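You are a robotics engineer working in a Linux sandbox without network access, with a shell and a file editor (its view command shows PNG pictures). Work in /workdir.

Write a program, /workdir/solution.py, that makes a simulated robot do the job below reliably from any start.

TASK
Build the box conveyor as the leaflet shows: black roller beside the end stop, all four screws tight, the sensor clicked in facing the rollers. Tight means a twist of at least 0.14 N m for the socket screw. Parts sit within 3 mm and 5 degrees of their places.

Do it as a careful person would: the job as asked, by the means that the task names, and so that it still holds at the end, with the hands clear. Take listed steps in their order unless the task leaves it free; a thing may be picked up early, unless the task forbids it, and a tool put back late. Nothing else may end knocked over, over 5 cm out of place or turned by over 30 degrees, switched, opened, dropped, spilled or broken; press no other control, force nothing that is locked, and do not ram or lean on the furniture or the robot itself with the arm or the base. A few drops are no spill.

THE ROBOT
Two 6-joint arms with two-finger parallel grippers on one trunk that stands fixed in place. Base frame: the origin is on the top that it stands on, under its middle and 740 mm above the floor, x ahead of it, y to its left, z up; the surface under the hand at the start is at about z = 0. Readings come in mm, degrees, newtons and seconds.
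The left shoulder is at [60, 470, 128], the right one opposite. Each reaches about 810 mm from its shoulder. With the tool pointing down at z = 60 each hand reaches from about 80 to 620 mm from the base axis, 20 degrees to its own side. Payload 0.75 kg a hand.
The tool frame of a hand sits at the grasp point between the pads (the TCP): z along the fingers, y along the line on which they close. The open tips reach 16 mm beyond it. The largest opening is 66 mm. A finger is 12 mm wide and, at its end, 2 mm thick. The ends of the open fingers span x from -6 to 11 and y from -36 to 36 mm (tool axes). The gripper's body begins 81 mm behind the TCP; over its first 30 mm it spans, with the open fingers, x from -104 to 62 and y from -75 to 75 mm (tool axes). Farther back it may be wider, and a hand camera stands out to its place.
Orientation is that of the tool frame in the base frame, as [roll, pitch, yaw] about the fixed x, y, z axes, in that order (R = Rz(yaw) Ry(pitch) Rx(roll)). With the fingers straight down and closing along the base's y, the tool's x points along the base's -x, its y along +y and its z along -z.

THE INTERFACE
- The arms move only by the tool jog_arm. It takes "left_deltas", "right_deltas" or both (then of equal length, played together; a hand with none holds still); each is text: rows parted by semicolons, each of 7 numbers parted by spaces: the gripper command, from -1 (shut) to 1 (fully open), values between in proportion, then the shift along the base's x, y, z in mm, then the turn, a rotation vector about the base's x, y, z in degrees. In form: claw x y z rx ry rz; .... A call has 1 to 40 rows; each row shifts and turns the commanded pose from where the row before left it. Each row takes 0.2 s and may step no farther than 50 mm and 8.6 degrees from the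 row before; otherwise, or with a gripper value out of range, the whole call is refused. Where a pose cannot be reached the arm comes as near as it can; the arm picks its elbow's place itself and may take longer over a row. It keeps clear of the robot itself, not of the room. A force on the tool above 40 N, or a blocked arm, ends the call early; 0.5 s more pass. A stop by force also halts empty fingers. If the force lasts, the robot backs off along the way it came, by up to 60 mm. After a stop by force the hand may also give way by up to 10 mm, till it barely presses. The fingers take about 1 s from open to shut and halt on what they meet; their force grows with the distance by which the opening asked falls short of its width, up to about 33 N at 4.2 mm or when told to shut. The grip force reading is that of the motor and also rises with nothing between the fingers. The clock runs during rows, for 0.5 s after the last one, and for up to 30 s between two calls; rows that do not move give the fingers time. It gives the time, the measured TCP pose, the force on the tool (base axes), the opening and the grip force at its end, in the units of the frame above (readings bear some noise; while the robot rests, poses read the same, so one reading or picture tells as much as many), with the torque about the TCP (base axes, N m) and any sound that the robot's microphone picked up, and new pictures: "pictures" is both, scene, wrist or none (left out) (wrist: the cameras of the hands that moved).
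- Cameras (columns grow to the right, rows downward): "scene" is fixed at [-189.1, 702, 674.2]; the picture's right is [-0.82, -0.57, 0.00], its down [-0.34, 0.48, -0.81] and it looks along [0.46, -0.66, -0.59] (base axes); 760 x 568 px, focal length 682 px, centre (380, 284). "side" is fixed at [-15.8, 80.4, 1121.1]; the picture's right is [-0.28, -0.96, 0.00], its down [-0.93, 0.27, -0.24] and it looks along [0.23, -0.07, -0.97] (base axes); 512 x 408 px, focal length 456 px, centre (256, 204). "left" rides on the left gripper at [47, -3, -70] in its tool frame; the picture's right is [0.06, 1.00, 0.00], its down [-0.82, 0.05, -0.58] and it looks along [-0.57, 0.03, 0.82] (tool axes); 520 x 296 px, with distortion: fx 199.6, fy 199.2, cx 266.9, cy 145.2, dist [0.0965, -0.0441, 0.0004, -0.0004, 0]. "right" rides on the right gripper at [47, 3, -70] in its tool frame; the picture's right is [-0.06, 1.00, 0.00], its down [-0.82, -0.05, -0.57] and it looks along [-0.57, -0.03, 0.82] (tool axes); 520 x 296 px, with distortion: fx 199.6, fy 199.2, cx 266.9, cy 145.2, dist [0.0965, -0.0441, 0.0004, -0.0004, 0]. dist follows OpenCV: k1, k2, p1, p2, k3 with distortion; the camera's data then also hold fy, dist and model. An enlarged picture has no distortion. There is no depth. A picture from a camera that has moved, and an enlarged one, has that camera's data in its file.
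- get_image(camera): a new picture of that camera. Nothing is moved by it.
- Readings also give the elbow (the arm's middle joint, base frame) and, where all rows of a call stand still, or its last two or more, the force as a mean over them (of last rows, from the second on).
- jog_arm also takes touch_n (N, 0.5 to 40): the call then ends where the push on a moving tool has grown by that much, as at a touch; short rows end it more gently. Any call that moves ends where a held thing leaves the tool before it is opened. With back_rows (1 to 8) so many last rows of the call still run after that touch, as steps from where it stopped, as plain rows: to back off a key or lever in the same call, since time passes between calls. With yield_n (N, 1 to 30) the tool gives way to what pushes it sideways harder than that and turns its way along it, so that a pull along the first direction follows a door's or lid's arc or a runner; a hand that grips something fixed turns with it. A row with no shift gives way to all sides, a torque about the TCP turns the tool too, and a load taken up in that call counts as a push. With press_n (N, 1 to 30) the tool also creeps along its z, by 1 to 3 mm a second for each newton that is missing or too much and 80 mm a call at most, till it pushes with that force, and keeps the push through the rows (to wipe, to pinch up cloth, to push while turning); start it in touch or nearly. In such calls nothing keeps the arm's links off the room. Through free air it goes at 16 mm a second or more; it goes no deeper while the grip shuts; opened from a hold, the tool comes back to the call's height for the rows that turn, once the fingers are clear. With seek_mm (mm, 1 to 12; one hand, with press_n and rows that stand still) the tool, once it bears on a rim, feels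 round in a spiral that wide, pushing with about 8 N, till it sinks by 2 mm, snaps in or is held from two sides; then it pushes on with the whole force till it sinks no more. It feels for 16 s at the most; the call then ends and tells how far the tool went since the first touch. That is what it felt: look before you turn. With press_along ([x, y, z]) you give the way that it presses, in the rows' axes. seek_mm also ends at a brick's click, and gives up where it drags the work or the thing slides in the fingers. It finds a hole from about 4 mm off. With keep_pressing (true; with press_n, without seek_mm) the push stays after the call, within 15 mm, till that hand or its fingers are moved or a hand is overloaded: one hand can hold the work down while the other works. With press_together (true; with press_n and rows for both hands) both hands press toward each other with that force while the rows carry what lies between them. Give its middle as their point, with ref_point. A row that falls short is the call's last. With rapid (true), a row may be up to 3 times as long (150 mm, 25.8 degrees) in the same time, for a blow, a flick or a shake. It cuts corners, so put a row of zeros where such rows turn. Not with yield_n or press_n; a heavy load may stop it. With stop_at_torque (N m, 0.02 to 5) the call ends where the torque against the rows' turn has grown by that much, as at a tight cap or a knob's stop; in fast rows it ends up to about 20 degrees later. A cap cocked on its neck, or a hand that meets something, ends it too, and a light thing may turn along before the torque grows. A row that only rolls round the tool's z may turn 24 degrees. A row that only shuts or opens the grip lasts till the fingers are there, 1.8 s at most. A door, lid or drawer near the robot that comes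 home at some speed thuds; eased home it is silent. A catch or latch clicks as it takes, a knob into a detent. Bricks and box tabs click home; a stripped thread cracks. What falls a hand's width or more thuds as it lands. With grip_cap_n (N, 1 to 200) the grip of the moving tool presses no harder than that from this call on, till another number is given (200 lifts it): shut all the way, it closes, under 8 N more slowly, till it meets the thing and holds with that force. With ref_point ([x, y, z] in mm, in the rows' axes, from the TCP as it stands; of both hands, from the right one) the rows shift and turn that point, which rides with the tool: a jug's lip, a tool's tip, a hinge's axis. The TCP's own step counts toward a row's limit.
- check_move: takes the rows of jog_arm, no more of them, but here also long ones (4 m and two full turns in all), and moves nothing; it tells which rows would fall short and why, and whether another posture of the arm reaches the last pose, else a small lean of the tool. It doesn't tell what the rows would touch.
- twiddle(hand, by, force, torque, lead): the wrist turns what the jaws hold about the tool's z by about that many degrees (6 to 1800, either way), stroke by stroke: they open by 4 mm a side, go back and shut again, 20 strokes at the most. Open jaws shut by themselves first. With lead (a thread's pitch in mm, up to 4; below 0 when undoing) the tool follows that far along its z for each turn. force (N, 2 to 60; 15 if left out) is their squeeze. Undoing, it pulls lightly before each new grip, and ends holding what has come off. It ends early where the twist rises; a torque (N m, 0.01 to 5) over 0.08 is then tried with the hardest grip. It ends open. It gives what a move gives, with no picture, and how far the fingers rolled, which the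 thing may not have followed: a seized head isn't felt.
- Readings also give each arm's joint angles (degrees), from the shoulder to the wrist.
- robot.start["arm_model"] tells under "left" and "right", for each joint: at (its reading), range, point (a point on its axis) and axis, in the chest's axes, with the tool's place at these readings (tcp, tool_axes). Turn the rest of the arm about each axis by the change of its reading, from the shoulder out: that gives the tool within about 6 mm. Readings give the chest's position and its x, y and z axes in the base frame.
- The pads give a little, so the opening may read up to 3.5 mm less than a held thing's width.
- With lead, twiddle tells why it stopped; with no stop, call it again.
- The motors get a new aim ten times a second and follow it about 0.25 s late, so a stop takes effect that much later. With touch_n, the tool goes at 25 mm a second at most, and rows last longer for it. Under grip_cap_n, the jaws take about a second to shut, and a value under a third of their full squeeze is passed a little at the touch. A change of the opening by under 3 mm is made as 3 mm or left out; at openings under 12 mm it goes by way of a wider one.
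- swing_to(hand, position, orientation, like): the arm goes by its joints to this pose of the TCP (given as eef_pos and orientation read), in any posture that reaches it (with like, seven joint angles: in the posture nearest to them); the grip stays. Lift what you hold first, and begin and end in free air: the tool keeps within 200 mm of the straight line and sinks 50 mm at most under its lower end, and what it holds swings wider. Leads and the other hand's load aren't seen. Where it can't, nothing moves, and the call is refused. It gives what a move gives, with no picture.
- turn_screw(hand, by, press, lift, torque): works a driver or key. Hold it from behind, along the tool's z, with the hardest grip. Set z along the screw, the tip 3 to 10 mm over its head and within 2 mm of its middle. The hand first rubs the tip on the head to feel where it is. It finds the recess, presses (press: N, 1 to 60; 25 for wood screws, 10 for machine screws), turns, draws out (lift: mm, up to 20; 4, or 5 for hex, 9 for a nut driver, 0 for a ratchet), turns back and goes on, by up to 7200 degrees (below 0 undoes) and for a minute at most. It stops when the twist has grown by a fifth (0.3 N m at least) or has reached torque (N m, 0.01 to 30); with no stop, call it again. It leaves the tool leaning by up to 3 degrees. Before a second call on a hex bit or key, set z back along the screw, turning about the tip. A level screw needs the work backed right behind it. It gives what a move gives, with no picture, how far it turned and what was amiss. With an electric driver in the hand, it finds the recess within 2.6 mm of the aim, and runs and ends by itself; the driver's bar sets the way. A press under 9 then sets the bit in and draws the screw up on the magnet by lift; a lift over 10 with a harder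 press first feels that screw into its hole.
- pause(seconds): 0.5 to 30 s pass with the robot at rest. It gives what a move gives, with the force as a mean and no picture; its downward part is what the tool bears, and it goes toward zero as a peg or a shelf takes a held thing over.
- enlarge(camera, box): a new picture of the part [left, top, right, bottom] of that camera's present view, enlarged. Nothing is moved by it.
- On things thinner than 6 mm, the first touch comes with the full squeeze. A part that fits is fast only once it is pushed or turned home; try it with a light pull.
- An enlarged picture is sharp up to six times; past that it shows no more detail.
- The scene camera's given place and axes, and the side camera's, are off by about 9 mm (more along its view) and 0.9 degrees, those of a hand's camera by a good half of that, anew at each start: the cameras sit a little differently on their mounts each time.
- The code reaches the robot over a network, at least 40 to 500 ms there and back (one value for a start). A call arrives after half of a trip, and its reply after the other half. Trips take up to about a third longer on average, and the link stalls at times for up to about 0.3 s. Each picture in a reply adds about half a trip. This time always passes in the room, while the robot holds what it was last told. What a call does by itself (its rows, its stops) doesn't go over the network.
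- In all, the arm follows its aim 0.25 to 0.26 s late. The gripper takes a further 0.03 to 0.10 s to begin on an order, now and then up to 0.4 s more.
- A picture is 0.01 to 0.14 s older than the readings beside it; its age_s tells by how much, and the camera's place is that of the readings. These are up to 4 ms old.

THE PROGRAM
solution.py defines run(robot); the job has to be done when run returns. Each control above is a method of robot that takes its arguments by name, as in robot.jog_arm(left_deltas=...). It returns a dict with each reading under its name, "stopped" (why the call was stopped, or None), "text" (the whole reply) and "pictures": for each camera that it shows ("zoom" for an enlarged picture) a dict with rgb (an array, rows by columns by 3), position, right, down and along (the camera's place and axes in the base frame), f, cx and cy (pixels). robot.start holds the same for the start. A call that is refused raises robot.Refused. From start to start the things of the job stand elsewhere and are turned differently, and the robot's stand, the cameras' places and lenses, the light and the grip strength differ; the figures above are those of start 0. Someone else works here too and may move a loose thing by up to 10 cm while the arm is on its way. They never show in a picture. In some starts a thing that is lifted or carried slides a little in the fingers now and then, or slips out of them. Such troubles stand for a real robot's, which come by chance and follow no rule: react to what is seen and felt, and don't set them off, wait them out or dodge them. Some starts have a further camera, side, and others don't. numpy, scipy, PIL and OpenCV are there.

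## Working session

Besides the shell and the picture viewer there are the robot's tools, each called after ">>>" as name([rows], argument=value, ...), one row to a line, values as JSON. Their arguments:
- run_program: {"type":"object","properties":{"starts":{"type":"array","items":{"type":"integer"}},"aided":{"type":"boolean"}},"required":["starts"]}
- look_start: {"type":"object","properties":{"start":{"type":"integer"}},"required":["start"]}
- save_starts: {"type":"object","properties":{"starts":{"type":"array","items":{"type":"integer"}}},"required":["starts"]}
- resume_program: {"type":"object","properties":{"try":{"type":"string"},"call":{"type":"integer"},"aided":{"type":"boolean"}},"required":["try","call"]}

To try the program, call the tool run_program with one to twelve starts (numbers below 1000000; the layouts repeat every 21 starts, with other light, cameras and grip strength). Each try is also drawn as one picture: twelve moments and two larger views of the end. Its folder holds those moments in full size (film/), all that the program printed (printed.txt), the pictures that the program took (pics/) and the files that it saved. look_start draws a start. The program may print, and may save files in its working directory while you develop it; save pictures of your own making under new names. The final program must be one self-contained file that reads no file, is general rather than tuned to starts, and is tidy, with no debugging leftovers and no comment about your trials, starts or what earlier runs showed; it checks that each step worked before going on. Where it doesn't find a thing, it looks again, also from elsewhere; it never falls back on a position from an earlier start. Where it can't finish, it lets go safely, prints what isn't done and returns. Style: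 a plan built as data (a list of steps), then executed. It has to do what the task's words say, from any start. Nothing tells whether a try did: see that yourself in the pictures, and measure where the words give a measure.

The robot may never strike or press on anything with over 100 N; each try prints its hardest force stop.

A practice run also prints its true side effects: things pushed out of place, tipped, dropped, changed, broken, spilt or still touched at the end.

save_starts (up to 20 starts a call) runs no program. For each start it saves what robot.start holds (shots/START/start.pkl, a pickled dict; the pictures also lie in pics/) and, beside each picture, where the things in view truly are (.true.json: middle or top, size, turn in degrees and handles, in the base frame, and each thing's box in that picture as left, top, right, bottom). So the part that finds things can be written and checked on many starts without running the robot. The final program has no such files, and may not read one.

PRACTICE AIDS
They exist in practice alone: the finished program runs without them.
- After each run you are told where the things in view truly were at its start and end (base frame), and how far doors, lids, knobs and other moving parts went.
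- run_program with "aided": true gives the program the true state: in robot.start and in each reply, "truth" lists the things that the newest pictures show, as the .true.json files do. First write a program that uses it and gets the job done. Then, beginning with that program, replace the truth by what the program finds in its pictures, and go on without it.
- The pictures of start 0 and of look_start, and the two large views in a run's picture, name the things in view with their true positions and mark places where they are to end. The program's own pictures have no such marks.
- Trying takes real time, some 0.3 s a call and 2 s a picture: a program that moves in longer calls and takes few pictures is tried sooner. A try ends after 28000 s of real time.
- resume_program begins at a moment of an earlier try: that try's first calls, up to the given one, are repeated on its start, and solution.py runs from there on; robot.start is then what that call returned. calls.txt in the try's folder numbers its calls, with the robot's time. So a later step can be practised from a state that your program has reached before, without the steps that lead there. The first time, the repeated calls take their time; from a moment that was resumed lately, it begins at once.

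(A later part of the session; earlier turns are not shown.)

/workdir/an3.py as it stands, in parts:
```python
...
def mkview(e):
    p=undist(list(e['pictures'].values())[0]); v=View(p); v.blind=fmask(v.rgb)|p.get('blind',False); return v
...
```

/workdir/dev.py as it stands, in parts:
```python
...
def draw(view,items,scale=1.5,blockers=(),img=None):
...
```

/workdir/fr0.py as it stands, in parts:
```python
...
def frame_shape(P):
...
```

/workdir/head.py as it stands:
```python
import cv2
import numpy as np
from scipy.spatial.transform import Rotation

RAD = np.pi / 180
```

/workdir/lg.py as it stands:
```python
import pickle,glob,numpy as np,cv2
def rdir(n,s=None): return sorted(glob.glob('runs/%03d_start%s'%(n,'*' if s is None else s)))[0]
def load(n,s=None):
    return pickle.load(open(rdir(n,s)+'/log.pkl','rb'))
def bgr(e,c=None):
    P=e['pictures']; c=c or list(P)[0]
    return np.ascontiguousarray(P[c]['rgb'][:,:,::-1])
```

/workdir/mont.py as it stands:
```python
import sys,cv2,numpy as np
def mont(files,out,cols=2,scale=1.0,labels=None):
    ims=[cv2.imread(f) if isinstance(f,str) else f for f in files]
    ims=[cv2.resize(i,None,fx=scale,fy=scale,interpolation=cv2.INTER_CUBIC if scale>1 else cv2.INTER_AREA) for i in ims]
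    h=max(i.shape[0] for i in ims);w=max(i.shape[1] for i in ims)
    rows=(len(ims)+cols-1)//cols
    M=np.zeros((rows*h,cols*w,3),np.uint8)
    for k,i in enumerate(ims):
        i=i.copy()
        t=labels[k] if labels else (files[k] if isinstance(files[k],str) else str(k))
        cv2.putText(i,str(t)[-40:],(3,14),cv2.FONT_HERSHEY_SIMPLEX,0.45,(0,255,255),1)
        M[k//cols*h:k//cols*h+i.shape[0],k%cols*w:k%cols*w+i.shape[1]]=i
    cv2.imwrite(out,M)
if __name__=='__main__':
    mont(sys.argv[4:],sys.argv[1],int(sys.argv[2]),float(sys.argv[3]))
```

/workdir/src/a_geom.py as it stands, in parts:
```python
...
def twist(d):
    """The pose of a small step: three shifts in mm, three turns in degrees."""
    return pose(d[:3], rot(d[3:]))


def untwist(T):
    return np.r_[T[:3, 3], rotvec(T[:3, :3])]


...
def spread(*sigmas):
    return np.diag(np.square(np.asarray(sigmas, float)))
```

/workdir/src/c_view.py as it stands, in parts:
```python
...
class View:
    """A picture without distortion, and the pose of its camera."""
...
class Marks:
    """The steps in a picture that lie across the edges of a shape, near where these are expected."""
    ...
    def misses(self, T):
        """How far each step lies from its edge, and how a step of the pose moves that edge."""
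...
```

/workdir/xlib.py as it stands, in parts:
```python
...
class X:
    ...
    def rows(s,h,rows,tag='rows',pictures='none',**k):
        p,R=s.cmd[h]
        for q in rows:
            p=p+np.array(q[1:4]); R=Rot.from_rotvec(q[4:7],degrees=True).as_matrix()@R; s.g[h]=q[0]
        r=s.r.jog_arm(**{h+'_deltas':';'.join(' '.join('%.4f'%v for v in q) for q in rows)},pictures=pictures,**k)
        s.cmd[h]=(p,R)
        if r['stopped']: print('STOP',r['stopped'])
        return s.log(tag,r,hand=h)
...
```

```bash
cd /workdir; cat > bund.py <<'E'
from dev import *
def bundle(make,P,names,items,widths=(2,1.5,1.2,1,1),layer='plain',blockers=(),sig=2.0):
    """items: dicts with views (list), T, cover(optional), guess"""
    P=dict(P); P0=dict(P)
    for width in widths:
        S=make(P); rows=np.array(S.rows)
        dR=np.array([(np.array(make(dict(P,**{n:P[n]+.01})).rows)[:,:6]-rows[:,:6])/.01 for n in names])
        n=len(names); H=np.eye(n)/sig**2; g=np.array([P0[k]-P[k] for k in names])/sig**2; back=[]; sh=[]
        for it in items:
            Hp=np.zeros((6+n,6+n)); gp=np.zeros(6+n); sup=cnt=1e-6
            for v in it['views']:
                wd=width*it.get('k',1)
                m=Marks(v,S,it['T'],int(3*wd+2),it.get('blockers',blockers),layer)
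                if not len(m.points): continue
                a,b=rows[:,:3],rows[:,3:6]; ab=b-a
                t=np.clip(np.einsum('prk,rk->pr',m.points[:,None]-a,ab)/(ab**2).sum(1),0,1)
                d=np.linalg.norm(a+t[...,None]*ab-m.points[:,None],axis=2); i=d.argmin(1); t=t[np.arange(len(i)),i]
                dp=dR[:,i,:3]*(1-t)[:,None]+dR[:,i,3:]*t[:,None]
                miss,J=m.misses(it['T']); J=np.c_[J,np.einsum('npk,pk->pn',dp,J[:,:3])]
                be=m.strengths*np.exp(-.5*(miss/wd)**2); tot=be.sum(1); w=m.weights*tot/(tot+.12); mean=(be*miss).sum(1)/(tot+1e-9)
                Hp+=J.T@(J*w[:,None]); gp+=J.T@(w*mean); sup+=w.sum(); cnt+=m.weights.sum()
            pr=np.linalg.inv(it['cover']) if 'cover' in it else np.eye(6)*.01
            if 'cover' in it: gp[:6]-=pr@untwist(inv(it['guess'])@it['T'])
            A=np.linalg.inv(Hp[:6,:6]+pr); B=Hp[:6,6:]
            H+=Hp[6:,6:]-B.T@A@B; g+=gp[6:]-B.T@A@gp[:6]; back.append((A,B,gp[:6])); it['share']=sup/cnt; it['info']=Hp[:6,:6]; sh.append(sup/cnt)
        x=np.linalg.solve(H,g)
        for k,d in zip(names,x): P[k]+=d
        for it,(A,B,gp) in zip(items,back): it['T']=it['T']@twist(A@(gp-B@x))
    print('share %.3f'%np.mean(sh),' '.join('%s=%.2f'%(k,P[k]) for k in names))
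    return P
E
cat > an6.py <<'E'
from an5 import *
from bund import bundle
items=[]
for st in (23,44):
    L=load(6,st); C=pickle.load(open('cal%d.pkl'%st,'rb'))
    for c in C:
        if c['share']<.68 or c['tag']=='stair': continue
        vs=[mkview(L[c['i']])]; i=c['i']+1
        while L[i]['tag']=='czoom': vs.append(mkview(L[i])); i+=1
        if len(vs)>1:
            items.append(dict(views=vs[1:],T=Fit(S,vs,c['T'],spread(1,1,1,.5,.5,.5),widths=(4,2,1.5)).T,k=1.5))
        items.append(dict(views=vs[:1],T=c['T'],c=c,st=st))
L=load(4); Z=[View(e['pictures']['zoom']) for e in L if e['tag']=='zoom'][11:15]
items.append(dict(views=Z,T=Fit(S,Z,twist(np.array([277.38,-60.68,12.9,.38,-.2,-89.11])),spread(3,3,3,1,1,1)).T,k=1.5))
names=[k for k in P if k not in('H',)]
for k in range(3): P=bundle(frame_shape,P,names,items,widths=(1.5,1.5,1.2,1.2) if k==0 else (1,)*5)
pickle.dump((P,[(it['T'],it['info'],it['share'],it.get('c'),it.get('st')) for it in items]),open('bund.pkl','wb'))
S=frame_shape(P)
mont([draw(v,[(S,it['T'])],1.25) for it in items[:9] if 'k' in it for v in it['views']][:6]+[draw(v,[(S,it['T'])],1) for it in items[12:15] for v in it['views']],'v/a.png',3)
E
time python3 an6.py
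```

```text
share 0.831 VO=82.02 VI=53.86 VB=61.77 U0=-177.87 U1=199.83 NW=4.39 NC=6.19 ND=13.51 CH=2.14 EH=43.68 E0=180.22 SU=24.94 SV=96.75 SO=17.51 SI=13.37 SH=60.02 HV=68.88 HR=4.24 FZ=9.46 PR=2.76 PH=8.40 ER=3.70 EP=16.91 EU=190.04 BU=125.19 BV=30.09 BR=4.03 BZ=11.14
share 0.821 VO=82.03 VI=53.86 VB=61.79 U0=-177.80 U1=199.84 NW=4.38 NC=6.22 ND=14.09 CH=2.17 EH=43.58 E0=180.18 SU=25.00 SV=96.31 SO=17.81 SI=13.38 SH=59.65 HV=68.85 HR=4.24 FZ=9.63 PR=2.84 PH=8.29 ER=3.74 EP=17.09 EU=190.03 BU=125.10 BV=30.07 BR=3.98 BZ=11.47
share 0.822 VO=82.01 VI=53.85 VB=61.78 U0=-177.77 U1=199.84 NW=4.37 NC=6.22 ND=14.11 CH=2.17 EH=43.57 E0=180.18 SU=25.06 SV=95.87 SO=18.02 SI=13.28 SH=59.59 HV=68.83 HR=4.25 FZ=9.61 PR=2.84 PH=8.27 ER=3.74 EP=17.09 EU=190.04 BU=125.05 BV=30.05 BR=3.97 BZ=11.53
real	1m0.686s
user	1m40.091s
sys	0m1.296s
```

View /workdir/v/a.png

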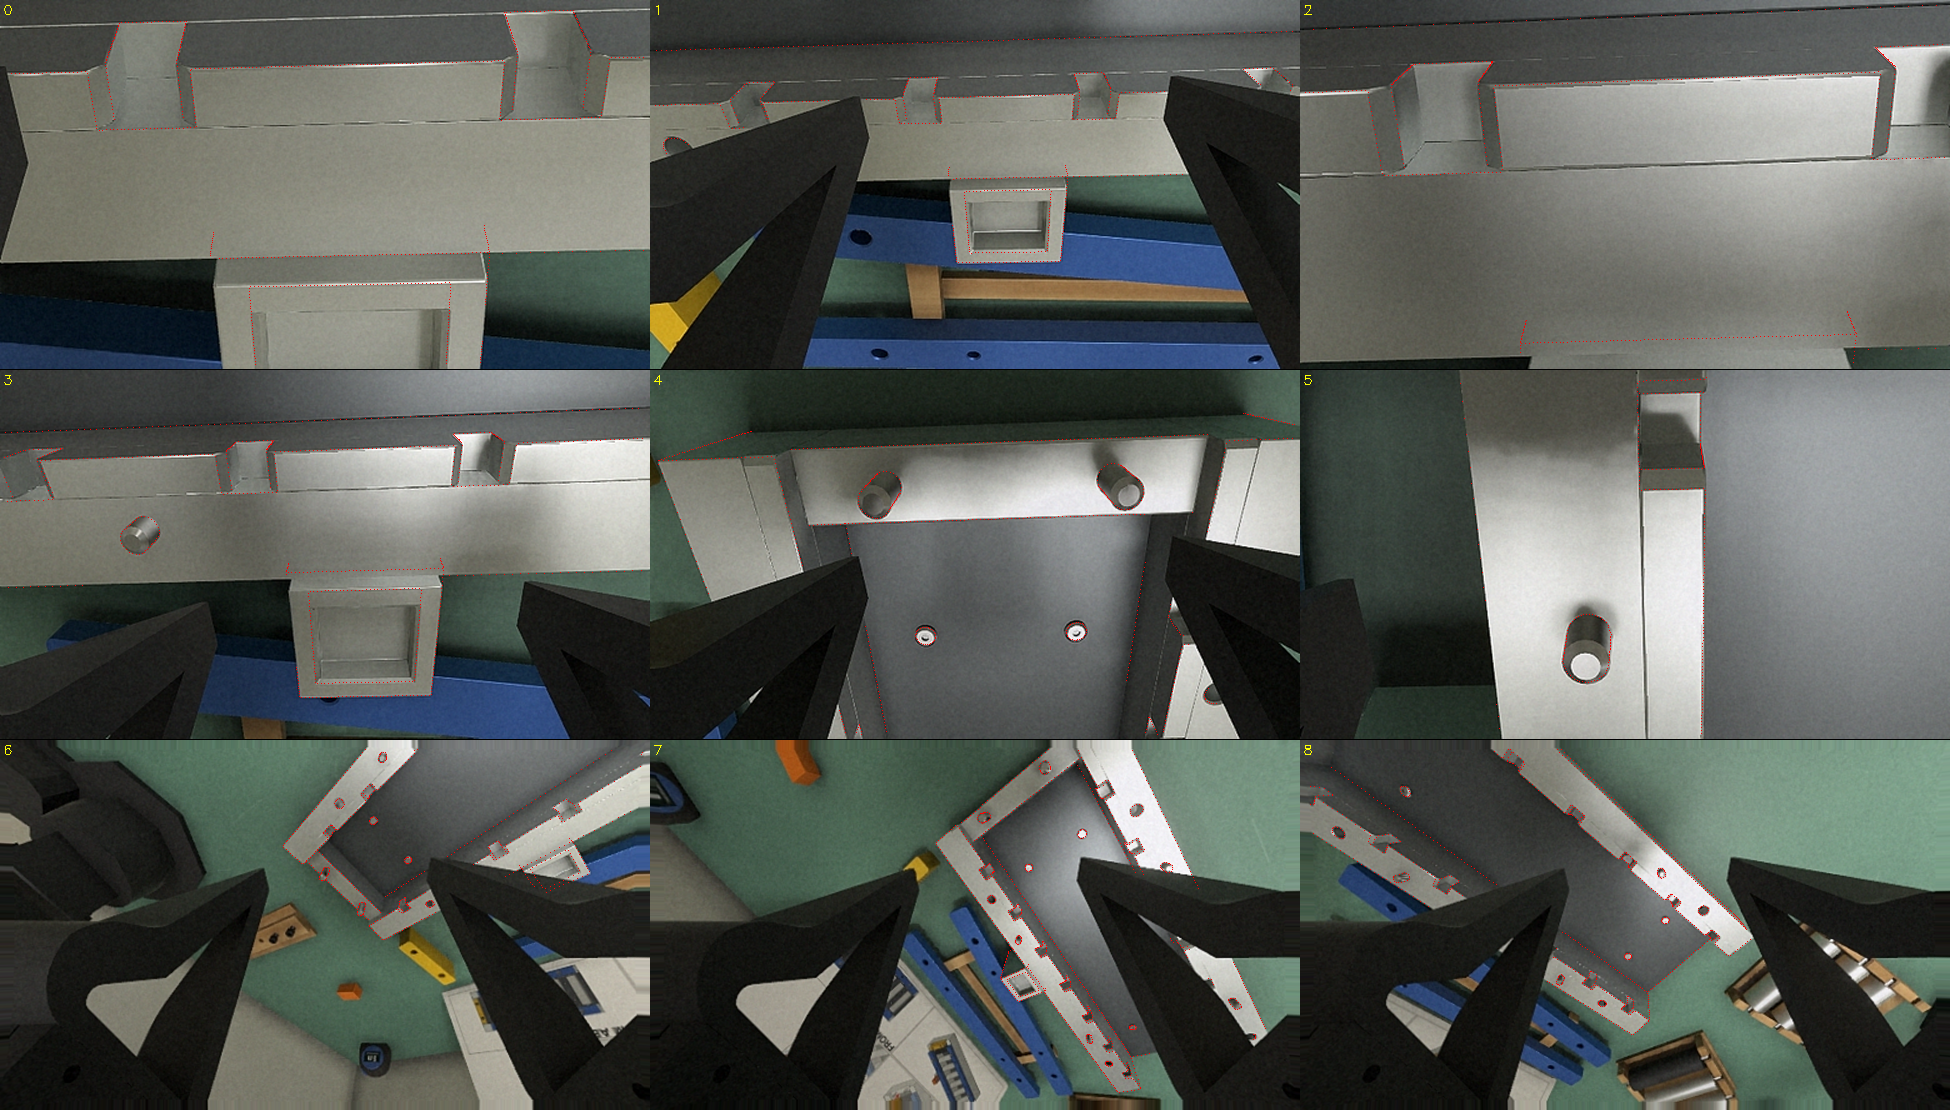

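```bash
cd /workdir && ls -la && cat head.py src/*.py
```

```text
total 580
drwxr-xr-x  8 agent agent   4096 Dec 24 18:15 .
drwxr-xr-x 22 root  root    4096 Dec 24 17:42 ..
-rw-r--r--  1 agent agent   1266 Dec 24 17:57 an1.py
-rw-r--r--  1 agent agent   2022 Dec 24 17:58 an2.py
-rw-r--r--  1 agent agent   1881 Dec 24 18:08 an3.py
-rw-r--r--  1 agent agent   2413 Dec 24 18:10 an4.py
-rw-r--r--  1 agent agent   2436 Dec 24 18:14 an5.py
-rw-r--r--  1 agent agent   1152 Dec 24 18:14 an6.py
-rw-r--r--  1 agent agent   1659 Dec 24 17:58 body.py
-rw-r--r--  1 agent agent 170939 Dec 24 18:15 bund.pkl
-rw-r--r--  1 agent agent   2006 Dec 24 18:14 bund.py
-rw-r--r--  1 agent agent 105960 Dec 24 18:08 cal2.pkl
-rw-r--r--  1 agent agent 105960 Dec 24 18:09 cal23.pkl
-rw-r--r--  1 agent agent 105960 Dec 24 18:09 cal44.pkl
-rw-r--r--  1 agent agent   1320 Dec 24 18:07 dev.py
-rw-r--r--  1 agent agent   2742 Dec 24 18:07 fr0.py
-rw-r--r--  1 agent agent     94 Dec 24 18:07 head.py
-rw-r--r--  1 agent agent   1376 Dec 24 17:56 kin.py
-rw-r--r--  1 agent agent    321 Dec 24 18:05 lg.py
-rw-r--r--  1 agent agent    822 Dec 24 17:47 mont.py
drwxr-xr-x  2 agent agent   4096 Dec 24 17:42 pics
drwxr-xr-x  9 agent agent   4096 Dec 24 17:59 runs
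drwxr-xr-x 22 agent agent   4096 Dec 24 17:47 shots
-rw-r--r--  1 agent agent   4053 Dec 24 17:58 solution.py
drwxr-xr-x  2 agent agent   4096 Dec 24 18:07 src
drwxr-xr-x  3 agent agent   4096 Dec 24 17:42 start0
-rw-r--r--  1 agent agent    624 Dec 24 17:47 tr.py
drwxr-xr-x  2 agent agent   4096 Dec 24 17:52 v
-rw-r--r--  1 agent agent   2394 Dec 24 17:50 xlib.py
import cv2
import numpy as np
from scipy.spatial.transform import Rotation

RAD = np.pi / 180
# ---------------------------------------------------------------- poses


def rot(vector):
    """Rotation matrix of a rotation vector in degrees."""
    return cv2.Rodrigues(np.radians(np.asarray(vector, float)))[0]


def rotvec(matrix):
    return Rotation.from_matrix(matrix).as_rotvec(degrees=True)


def pose(place=(0, 0, 0), axes=None):
    T = np.eye(4)
    T[:3, 3] = place
    if axes is not None:
        T[:3, :3] = axes
    return T


def shift(x=0.0, y=0.0, z=0.0):
    return pose((x, y, z))


def turn(x=0.0, y=0.0, z=0.0):
    return pose(axes=rot((x, y, z)))


def inv(T):
    return pose(-T[:3, :3].T @ T[:3, 3], T[:3, :3].T)


def apply(T, points):
    return np.asarray(points, float) @ T[:3, :3].T + T[:3, 3]


def unit(v):
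    return np.asarray(v, float) / (np.linalg.norm(v, axis=-1, keepdims=True) + 1e-12)


def twist(d):
    """The pose of a small step: three shifts in mm, three turns in degrees."""
    return pose(d[:3], rot(d[3:]))


def untwist(T):
    return np.r_[T[:3, 3], rotvec(T[:3, :3])]


def gap_to(T, goal):
    """Shift and turn, in base axes, that take pose T to the goal."""
    return np.r_[goal[:3, 3] - T[:3, 3], rotvec(goal[:3, :3] @ T[:3, :3].T)]


def moved(T, d):
    return pose(T[:3, 3] + d[:3], rot(d[3:]) @ T[:3, :3])


def raised(T, dz):
    return shift(z=dz) @ T


def adjoint(T):
    """Carries a step given in T's own axes over to the axes that T is given in."""
    A = np.zeros((6, 6))
    A[:3, :3] = A[3:, 3:] = T[:3, :3]
    A[:3, 3:] = np.cross(T[:3, 3], T[:3, :3].T).T * RAD
    return A


def heading(v):
    return float(np.degrees(np.arctan2(v[1], v[0])))


def wrap(angle, period=360.0):
    return (angle + period / 2) % period - period / 2


def spread(*sigmas):
    return np.diag(np.square(np.asarray(sigmas, float)))
# ---------------------------------------------------------------- shapes


class Shape:
    """Convex solids, and the edges that they may show in a picture."""

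    def __init__(self):
        self.solids = []
        self.rows = []

    def edge(self, a, b, normal_1, normal_2, crease=True, weight=1.0):
        self.rows.append(np.r_[a, b, normal_1, normal_2, float(crease), weight])

    def ring(self, centre, radius, normal=(0, 0, 1), weight=1.0, sides=16):
        """The rim of a hole in a face."""
        n = unit(normal)
        a = unit(np.cross(n, (0.6, 0.8, 0.0) if abs(n[2]) > 0.5 else (0, 0, 1)))
        angles = np.arange(sides + 1) * 2 * np.pi / sides
        rim = centre + radius * 1.013 * (np.outer(np.cos(angles), a) + np.outer(np.sin(angles), np.cross(n, a)))
        for p, q in zip(rim, rim[1:]):
            self.edge(p, q, n, n, weight=weight)
        return self

    def prism(self, outline, low, high, T=np.eye(4), weight=1.0, creases=True):
        """A convex outline (anticlockwise) drawn out along z."""
        outline = np.asarray(outline, float)
        along = unit(np.roll(outline, -1, 0) - outline)
        normals = np.c_[along[:, 1], -along[:, 0], np.zeros(len(outline))] @ T[:3, :3].T
        up = T[:3, 2]
        foot, top = (apply(T, np.c_[outline, np.full(len(outline), z)]) for z in (low, high))
        planes = np.vstack([np.c_[normals, -(normals * foot).sum(1)], np.r_[up, -up @ top[0]], np.r_[-up, up @ foot[0]]])
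        self.solids.append((planes, np.vstack([foot, top])))
        for i in range(len(outline) if weight else 0):
            j = (i + 1) % len(outline)
            self.edge(foot[i], top[i], normals[i - 1], normals[i], creases and normals[i - 1] @ normals[i] < 0.5, weight)
            self.edge(top[i], top[j], up, normals[i], creases, weight)
            self.edge(foot[i], foot[j], -up, normals[i], creases, weight)
        return self

    def box(self, xs, ys, zs, corner=0.0, **how):
        (x0, x1), (y0, y1), c = sorted(xs), sorted(ys), corner
        outline = [(x0, y0), (x1, y0), (x1, y1), (x0, y1)]
        if c:
            centres = [(x0 + c, y0 + c), (x1 - c, y0 + c), (x1 - c, y1 - c), (x0 + c, y1 - c)]
            outline = [(x + c * np.cos(a), y + c * np.sin(a)) for k, (x, y) in enumerate(centres)
                       for a in np.radians(180 + 90 * k + np.array([0, 30, 60, 90]))]
        return self.prism(outline, *zs, **how)

    def cylinder(self, radius, low, high, sides=24, **how):
        angles = np.arange(sides) * 2 * np.pi / sides
        radius = radius * 2 / (1 + np.cos(np.pi / sides))
        return self.prism(radius * np.c_[np.cos(angles), np.sin(angles)], low, high, **how)

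    def placed(self, T):
        """The solids (planes and corners) at a pose."""
        back = inv(T)
        return [(planes @ back, apply(T, corners)) for planes, corners in self.solids]

    def outline(self, view, T, spacing):
        """Points on the edges that face the camera: places, directions, weights, outward normals."""
        rows = np.array(self.rows)
        eye = apply(inv(T), view.T[:3, 3])
        sight = unit(eye - (rows[:, 0:3] + rows[:, 3:6]) / 2)
        first, second = (sight * rows[:, 6:9]).sum(1) > 0, (sight * rows[:, 9:12]).sum(1) > 0
        keep = (first != second) | (first & second & (rows[:, 12] > 0))
        rows, rim = rows[keep], (first != second)[keep]
        a, b = rows[:, 0:3], rows[:, 3:6]
        length = np.linalg.norm(b - a, axis=1)
        along = unit(b - a)
        nearest = a + along * np.clip(((eye - a) * along).sum(1), 0, length)[:, None]
        pixels = length * view.f / np.maximum(np.linalg.norm(nearest - eye, axis=1), 30)
        counts = np.clip(np.ceil(pixels / spacing), 1, 200).astype(int)
        index = np.repeat(np.arange(len(rows)), counts)
        part = (np.arange(len(index)) - np.repeat(np.cumsum(counts) - counts, counts) + 0.5) / counts[index]
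        points = a[index] + (b - a)[index] * part[:, None]
        steps = ((b - a) / counts[:, None])[index]
        outward = (rows[:, 6:9] + rows[:, 9:12]) * rim[:, None]
        return points, steps, rows[index, 13], outward[index]


def hidden(eye, points, solids, slack=1.0):
    """Which of the points lie behind one of the solids, seen from the eye."""
    rays = points - eye
    length = np.linalg.norm(rays, axis=1)
    result = np.zeros(len(points), bool)
    for planes, corners in solids:
        middle = corners.mean(0)
        radius = np.linalg.norm(corners - middle, axis=1).max()
        towards = middle - eye
        reach = rays @ towards / length
        near = np.flatnonzero(~result & (towards @ towards - reach ** 2 < radius ** 2) & (reach - radius < length))
        if not len(near):
            continue
        start = planes[:, :3] @ eye + planes[:, 3] + 0.12
        rate = rays[near] @ planes[:, :3].T
        cross = -start / np.where(np.abs(rate) < 1e-9, 1e-9, rate)
        enter = np.where(rate < 0, cross, 0.0).max(1)
        leave = np.where(rate >= 0, cross, 1.0).min(1)
        result[near] = (enter < leave) & (enter < 1 - slack / length[near])
    return result
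# ---------------------------------------------------------------- pictures


class View:
    """A picture without distortion, and the pose of its camera."""

    def __init__(self, picture, T=None):
        self.rgb = np.ascontiguousarray(picture["rgb"])
        self.f = float(picture["f"])
        self.centre = np.array([picture["cx"], picture["cy"]], float) - 0.5
        self.size = np.array(self.rgb.shape[1::-1])
        axes = np.c_[picture["right"], picture["down"], picture["along"]]
        self.T = pose(picture["position"], Rotation.from_matrix(axes).as_matrix()) if T is None else T
        self.blind = np.zeros(self.rgb.shape[:2], bool)
        self.layers = {}

    def project(self, points):
        p = apply(inv(self.T), points)
        return self.centre + self.f * p[..., :2] / np.maximum(p[..., 2:], 1.0)

    def rays(self, pixels):
        flat = (np.asarray(pixels, float) - self.centre) / self.f
        return np.concatenate([flat, np.ones(flat.shape[:-1] + (1,))], -1) @ self.T[:3, :3].T

    def on_level(self, pixels, z):
        rays = self.rays(pixels)
        return self.T[:3, 3] + rays * ((z - self.T[2, 3]) / np.minimum(rays[..., 2:], -1e-3))

    def shows(self, pixels, margin=0):
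        inside = ((pixels >= margin) & (pixels <= self.size - 1 - margin)).all(-1)
        column, row = np.moveaxis(np.clip(np.round(pixels), 0, self.size - 1).astype(int), -1, 0)
        return inside & ~self.blind[row, column]

    def layer(self, name):
        if name not in self.layers:
            self.layers[name] = LAYERS[name](self).astype(np.float32)
        return self.layers[name]

    def sample(self, name, pixels):
        p = pixels.astype(np.float32)
        return cv2.remap(self.layer(name), p[..., 0], p[..., 1], cv2.INTER_LINEAR, borderMode=cv2.BORDER_REPLICATE)


def plain_layer(view):
    """Brightness and two colour differences, scaled so that a clear edge is a step of about one."""
    r, g, b = np.moveaxis(np.sqrt(cv2.GaussianBlur(view.rgb.astype(np.float32), (0, 0), 0.6) + 8), -1, 0)
    return np.dstack([(r + g + b) / 3, 1.2 * (r - g), 0.9 * (b - (r + g) / 2)]) / 1.5


LAYERS = {"plain": plain_layer}


class Marks:
    """The steps in a picture that lie across the edges of a shape, near where these are expected."""

    def __init__(self, view, shape, T, reach, blockers, layer, spacing=4.0):
        self.view = view
        points, steps, weights, outward = shape.outline(view, T, spacing)
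        world = apply(T, points)
        pixels = view.project(world)
        keep = view.shows(pixels, 3) & (apply(inv(view.T), world)[:, 2] > 15)
        keep[keep] = ~hidden(view.T[:3, 3], world[keep], shape.placed(T) + list(blockers))
        self.points, world, pixels = points[keep], world[keep], pixels[keep]
        along = view.project(world + steps[keep] @ T[:3, :3].T) - pixels
        self.weights = weights[keep] * np.minimum(np.linalg.norm(along, axis=1) / spacing, 1.0)
        along = unit(along)
        self.normals = np.c_[along[:, 1], -along[:, 0]]
        side = ((view.project(world + 0.1 * outward[keep] @ T[:3, :3].T) - pixels) * self.normals).sum(1)
        self.normals[side < 0] *= -1
        self.pixels = pixels
        self.offsets = self.strengths = np.zeros((len(pixels), 1))
        if len(pixels):
            self.search(along, reach, layer, np.abs(side) > 1e-9)

    def search(self, along, reach, layer, rim):
        steps = np.arange(-reach - 2, reach + 3)
        line = self.pixels[:, None] + steps[:, None] * self.normals[:, None]
        values = sum(self.view.sample(layer, line + k * along[:, None]) for k in (-1.3, 0, 1.3)) / 3
        slope = values[:, :-2] - values[:, 2:]
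        if slope.ndim == 3:
            slope = np.linalg.norm(slope, axis=2)
        else:
            slope = np.where(rim[:, None], np.maximum(slope, 0), np.abs(slope))
        left, middle, right = slope[:, :-2], slope[:, 1:-1], slope[:, 2:]
        peak = (middle > left) & (middle >= right) & self.view.shows(line[:, 2:-2], 1)
        offsets = steps[2:-2] + 0.5 * (left - right) / np.minimum(left - 2 * middle + right, -1e-6) * peak
        strengths = peak * middle ** 2 / (middle ** 2 + 0.4 ** 2)
        best = np.argsort(-strengths, axis=1)[:, :5]
        self.offsets, self.strengths = np.take_along_axis(offsets, best, 1), np.take_along_axis(strengths, best, 1)

    def misses(self, T):
        """How far each step lies from its edge, and how a step of the pose moves that edge."""
        C = inv(self.view.T) @ T
        p = apply(C, self.points)
        z = np.maximum(p[:, 2:], 1.0)
        pixels = self.view.centre + self.view.f * p[:, :2] / z
        pull = (np.c_[self.normals, -(self.normals * p[:, :2]).sum(1) / z[:, 0]] * self.view.f / z) @ C[:3, :3]
        now = ((pixels - self.pixels) * self.normals).sum(1)
        return self.offsets - now[:, None], np.c_[pull, np.cross(self.points, pull) * RAD]


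class Fit:
    """The pose of a shape that agrees best with the edges in some pictures and with a guess."""

    def __init__(self, shape, views, guess, cover, blockers=(), layer="plain", widths=(6, 3, 1.5, 0.9)):
        self.T, self.support, self.count = guess, 0.0, 0.0
        prior = np.linalg.inv(cover)
        self.information = np.zeros((6, 6))
        for width in widths:
            marks = [Marks(v, shape, self.T, int(3 * width + 2), blockers, layer) for v in views]
            self.marks = [m for m in marks if len(m.points)]
            for _ in range(6):
                self.information, pull, self.support, self.count = self.equations(width)
                step = np.linalg.solve(self.information + prior, pull - prior @ untwist(inv(guess) @ self.T))
                self.T = self.T @ twist(step)
                if np.abs(step).max() < 0.01:
                    break
        self.cover = np.linalg.inv(self.information + prior)
        self.share = self.support / max(self.count, 1e-6)

    def equations(self, width):
        information, pull, support, count = np.zeros((6, 6)), np.zeros(6), 0.0, 0.0
        for marks in self.marks:
            miss, J = marks.misses(self.T)
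            belief = marks.strengths * np.exp(-0.5 * (miss / width) ** 2)
            total = belief.sum(1)
            weight = marks.weights * total / (total + 0.12)
            mean = (belief * miss).sum(1) / (total + 1e-9)
            trust = weight / (0.8 + 0.6 * width ** 2)
            information += J.T @ (J * trust[:, None])
            pull += J.T @ (trust * mean)
            support += weight.sum()
            count += marks.weights.sum()
        return information, pull, support, count
```

```bash
cd /workdir && cat dev.py lg.py xlib.py kin.py fr0.py
```

```text
import glob,pickle,numpy as np,cv2,time
np.set_printoptions(precision=2,suppress=True,linewidth=200)
exec(open('/workdir/head.py').read())
for _f in sorted(glob.glob('/workdir/src/*.py')): exec(compile(open(_f).read(),_f,'exec'))
from lg import *
from mont import mont
def undist(p):
    if 'dist' not in p: return p
    K=np.array([[p['f'],0,p['cx']-.5],[0,p['fy'],p['cy']-.5],[0,0,1]]); s=1.25
    K2=np.array([[p['f']*s,0,p['cx']*s-.5],[0,p['f']*s,p['cy']*s-.5],[0,0,1]])
    m=cv2.initUndistortRectifyMap(K,np.array(p['dist']),None,K2,(650,370),cv2.CV_32FC1)
    q=dict(p); q['rgb']=cv2.remap(p['rgb'],m[0],m[1],cv2.INTER_CUBIC,borderMode=cv2.BORDER_REPLICATE); q.update(f=p['f']*s,cx=p['cx']*s,cy=p['cy']*s); del q['dist']
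    q['blind']=(m[0]<1)|(m[0]>518)|(m[1]<1)|(m[1]>294)
    return q
def draw(view,items,scale=1.5,blockers=(),img=None):
    im=cv2.resize(view.rgb[:,:,::-1] if img is None else img,None,fx=scale,fy=scale,interpolation=cv2.INTER_CUBIC).copy()
    for k,(shape,T) in enumerate(items):
        m=Marks(view,shape,T,2,blockers,'plain',3.0)
        for p in m.pixels: 
            x,y=np.round((p+.5)*scale-.5).astype(int); im[max(y,0):y+1,max(x,0):x+1]=[(0,0,255),(0,255,255),(255,0,255),(0,255,0),(255,255,0)][k%5]
            if scale>=1.5: im[max(y,0):y+2,max(x,0):x+2]=im[y,x]
    return im
import pickle,glob,numpy as np,cv2
def rdir(n,s=None): return sorted(glob.glob('runs/%03d_start%s'%(n,'*' if s is None else s)))[0]
def load(n,s=None):
    return pickle.load(open(rdir(n,s)+'/log.pkl','rb'))
def bgr(e,c=None):
    P=e['pictures']; c=c or list(P)[0]
    return np.ascontiguousarray(P[c]['rgb'][:,:,::-1])
import numpy as np, cv2, pickle, time
from scipy.spatial.transform import Rotation as Rot
LOG=[]
def rpy(o): return Rot.from_euler('xyz',o,degrees=True).as_matrix()
def down(yaw=0,pitch=0,roll=0):
    return Rot.from_euler('z',yaw,degrees=True).as_matrix()@np.diag([-1.,1,-1])@Rot.from_euler('yx',[pitch,roll],degrees=True).as_matrix()
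class X:
    def __init__(s,robot):
        s.r=robot; s.last=robot.start
        s.cmd={h:(np.array(robot.start[h+'_eef_pos'],float),rpy(robot.start[h+'_orientation'])) for h in('left','right')}
        s.g={'left':1,'right':1}
        s.log('start',robot.start)
    def log(s,tag,r,**k):
        d=dict(r); d['tag']=tag; d['cmd']={h:(p.copy(),R.copy()) for h,(p,R) in s.cmd.items()}; d['wall']=time.time(); d.update(k); LOG.append(d)
        if 'left_eef_pos' in r: s.last=r
        return r
    def pose(s,h): return np.array(s.last[h+'_eef_pos']),rpy(s.last[h+'_orientation'])
    def go(s,h,p=None,R=None,g=None,step=30,rstep=7,still=2,tag='go',pictures='none',**k):
        p0,R0=s.cmd[h]
        p=p0 if p is None else np.array(p,float); R=R0 if R is None else R
        if g is not None: s.g[h]=g
        d=p-p0; w=Rot.from_matrix(R@R0.T).as_rotvec(degrees=True)
        n=int(max(1,np.ceil(np.linalg.norm(d)/step),np.ceil(np.linalg.norm(w)/rstep)))
        rows=['%.3f %.3f %.3f %.3f %.4f %.4f %.4f'%(s.g[h],*(d/n),*(w/n))]*n+['%.3f 0 0 0 0 0 0'%s.g[h]]*still
        r=s.r.jog_arm(**{h+'_deltas':';'.join(rows)},pictures=pictures,**k)
        s.cmd[h]=(p,R)
        if r['stopped']: print('STOP',r['stopped'])
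        return s.log(tag,r,hand=h)
    def rows(s,h,rows,tag='rows',pictures='none',**k):
        p,R=s.cmd[h]
        for q in rows:
            p=p+np.array(q[1:4]); R=Rot.from_rotvec(q[4:7],degrees=True).as_matrix()@R; s.g[h]=q[0]
        r=s.r.jog_arm(**{h+'_deltas':';'.join(' '.join('%.4f'%v for v in q) for q in rows)},pictures=pictures,**k)
        s.cmd[h]=(p,R)
        if r['stopped']: print('STOP',r['stopped'])
        return s.log(tag,r,hand=h)
    def pic(s,c,tag='pic'): return s.log(tag,s.r.get_image(camera=c),cam=c,state={k:v for k,v in s.last.items() if k not in('pictures','truth')})
    def zoom(s,c,b,tag='zoom'): return s.log(tag,s.r.enlarge(camera=c,box=[int(v) for v in b]),cam=c,box=b,state={k:v for k,v in s.last.items() if k not in('pictures','truth')})
    def save(s): pickle.dump(LOG,open('log.pkl','wb'))
import numpy as np
from scipy.spatial.transform import Rotation as Rot
def rpy(o): return Rot.from_euler('xyz',o,degrees=True).as_matrix()
def rv(w): return Rot.from_rotvec(w,degrees=True).as_matrix()
class Kin:
    def __init__(s,start,h):
        m=start['arm_model'][h]; k=[0,1,3,4,5,6]; s.k=k
        c=np.array(start['chest position'])
        s.at=np.array(m['at'])[k]; s.pt=np.array(m['point'])[k]+c; s.ax=np.array(m['axis'])[k]; s.ax/=np.linalg.norm(s.ax,axis=1)[:,None]
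        s.rng=np.array(m['range'])[k]
        s.p0=np.array(m['tcp'])+c; s.R0=Rot.from_matrix(np.array(m['tool_axes']).T).as_matrix()
    def fk(s,q,jac=False):
        R=np.eye(3); t=np.zeros(3); P=[];A=[]
        for i in range(6):
            P.append(R@s.pt[i]+t); A.append(R@s.ax[i])
            Ri=rv(s.ax[i]*(q[i]-s.at[i]))
            t=t+R@(s.pt[i]-Ri@s.pt[i]); R=R@Ri
        p=R@s.p0+t; Rt=R@s.R0
        if not jac: return p,Rt
        P=np.array(P);A=np.array(A)
        J=np.vstack([np.cross(A,p-P).T*np.pi/180,A.T])
        return p,Rt,J
    def ik(s,p,R,q):
        q=np.array(q,float)
        for i in range(30):
            pp,RR,J=s.fk(q,True)
            e=np.r_[p-pp,Rot.from_matrix(R@RR.T).as_rotvec(degrees=True)]
            dq=np.linalg.solve(J,e); q+=dq*min(1,20/np.abs(dq).max()) if np.abs(dq).max()>0 else 0
            if np.abs(dq).max()<1e-4: break
        return q
from dev import *
P0=dict(H=54,VO=80,VI=53,VB=62,U0=-176,U1=200,NW=4.5,NC=6.2,ND=10,CH=2,EH=42,E0=180,SU=25,SV=97.5,SO=17.5,SI=13.5,SH=60,HV=68,HR=4.3,FZ=6,PR=3,PH=10,ER=4,EP=18,EU=190,BU=125,BV=30,BR=4.5,BZ=8)
def frame_shape(P):
    g=type('g',(),P); s=Shape(); X,Y,Z=np.eye(3)
    for k in(1,-1):
        s.box((g.U0,g.U1),(k*g.VI,k*g.VO),(0,g.H-g.ND),weight=0); s.box((g.U0,g.U1),(k*g.VB,k*g.VO),(0,g.H),weight=0)
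        s.edge((g.U0,k*g.VO,g.H),(g.U1,k*g.VO,g.H),Z,k*Y)
        s.edge((g.U0,k*g.VO,0),(g.U1,k*g.VO,0),-Z,k*Y,weight=.3)
        s.edge((g.U0,k*g.VI,g.FZ),(g.E0,k*g.VI,g.FZ),Z,-k*Y,weight=.3)
        for u,n in((g.U0,-X),(g.U1,X)):
            s.edge((u,k*g.VO,g.H),(u,k*g.VI,g.H),Z,n); s.edge((u,k*g.VO,0),(u,k*g.VO,g.H),n,k*Y,weight=.5)
        s.edge((g.U0,k*g.VI,g.FZ),(g.U0,k*g.VI,g.H),-X,-k*Y,weight=.5)
        us=np.arange(-150,151,50.)
        for a,b,ca,cb in zip(np.r_[g.U0,us],np.r_[us,g.U1],[0]+[1]*7,[1]*7+[0]):
            s.box((a+ca*g.NC,b-cb*g.NC),(k*g.VI,k*g.VB),(0,g.H),weight=0); s.box((a+ca*g.NW,b-cb*g.NW),(k*g.VI,k*g.VB),(0,g.H-g.CH),weight=0)
            s.edge((a+ca*g.NC,k*g.VI,g.H),(b-cb*g.NC,k*g.VI,g.H),Z,-k*Y)
        for u in us:
            for m in(1,-1):
                n=unit((-m,0,1))
                s.edge((u+m*g.NC,k*g.VI,g.H),(u+m*g.NC,k*g.VB,g.H),Z,n)
                s.edge((u+m*g.NW,k*g.VI,g.H-g.CH),(u+m*g.NW,k*g.VB,g.H-g.CH),n,-m*X)
                s.edge((u+m*g.NW,k*g.VI,g.H-g.CH),(u+m*g.NW,k*g.VI,g.H-g.ND),-k*Y,-m*X)
            s.edge((u-g.NW,k*g.VI,g.H-g.ND),(u+g.NW,k*g.VI,g.H-g.ND),Z,-k*Y)
            s.edge((u-g.NC,k*g.VB,g.H),(u+g.NC,k*g.VB,g.H),Z,-k*Y)
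        for m in(1,-1):
            s.ring((m*125,k*g.HV,g.H),g.HR)
            s.ring((m*g.BU,k*g.BV,g.BZ),g.BR,weight=.5)
            s.cylinder(g.PR,g.H,g.H+g.PH,12,T=shift(m*75,k*g.HV),creases=False)
        s.cylinder(g.ER,g.EH,g.EH+g.EP,12,T=shift(g.EU,k*30),creases=False)
    s.box((g.E0,g.U1),(-g.VI,g.VI),(0,g.EH),weight=0)
    s.edge((g.E0,-g.VI,g.EH),(g.E0,g.VI,g.EH),Z,-X);s.edge((g.U1,-g.VI,g.EH),(g.U1,g.VI,g.EH),Z,X)
    s.edge((g.U0,-g.VI,g.FZ),(g.U0,g.VI,g.FZ),Z,-X,weight=.5)
    s.box((g.SU-g.SO,g.SU+g.SO),(g.SV-g.SO,g.SV+g.SO),(0,g.SH))
    c=[(g.SU+a*g.SI,g.SV+b*g.SI,g.SH) for a,b in((1,1),(-1,1),(-1,-1),(1,-1),(1,1))]
    for a,b in zip(c,c[1:]): s.edge(a,b,Z,Z,weight=.5)
    return s
if __name__=='__main__':
    L=load(4); Z=[View(e['pictures']['zoom']) for e in L if e['tag']=='zoom'][11:15]
    S=frame_shape(P0); T=shift(284,-68,0)@turn(z=-89.2)
    t=time.time()
    f=Fit(S,Z[:1],T,spread(10,10,5,1,1,2)); print(untwist(f.T),f.share,time.time()-t)
    f=Fit(S,Z,f.T,spread(10,10,5,1,1,2)); print(untwist(f.T),f.share)
    mont([draw(v,[(S,f.T)],1.25) for v in Z],'v/a.png',2)
```

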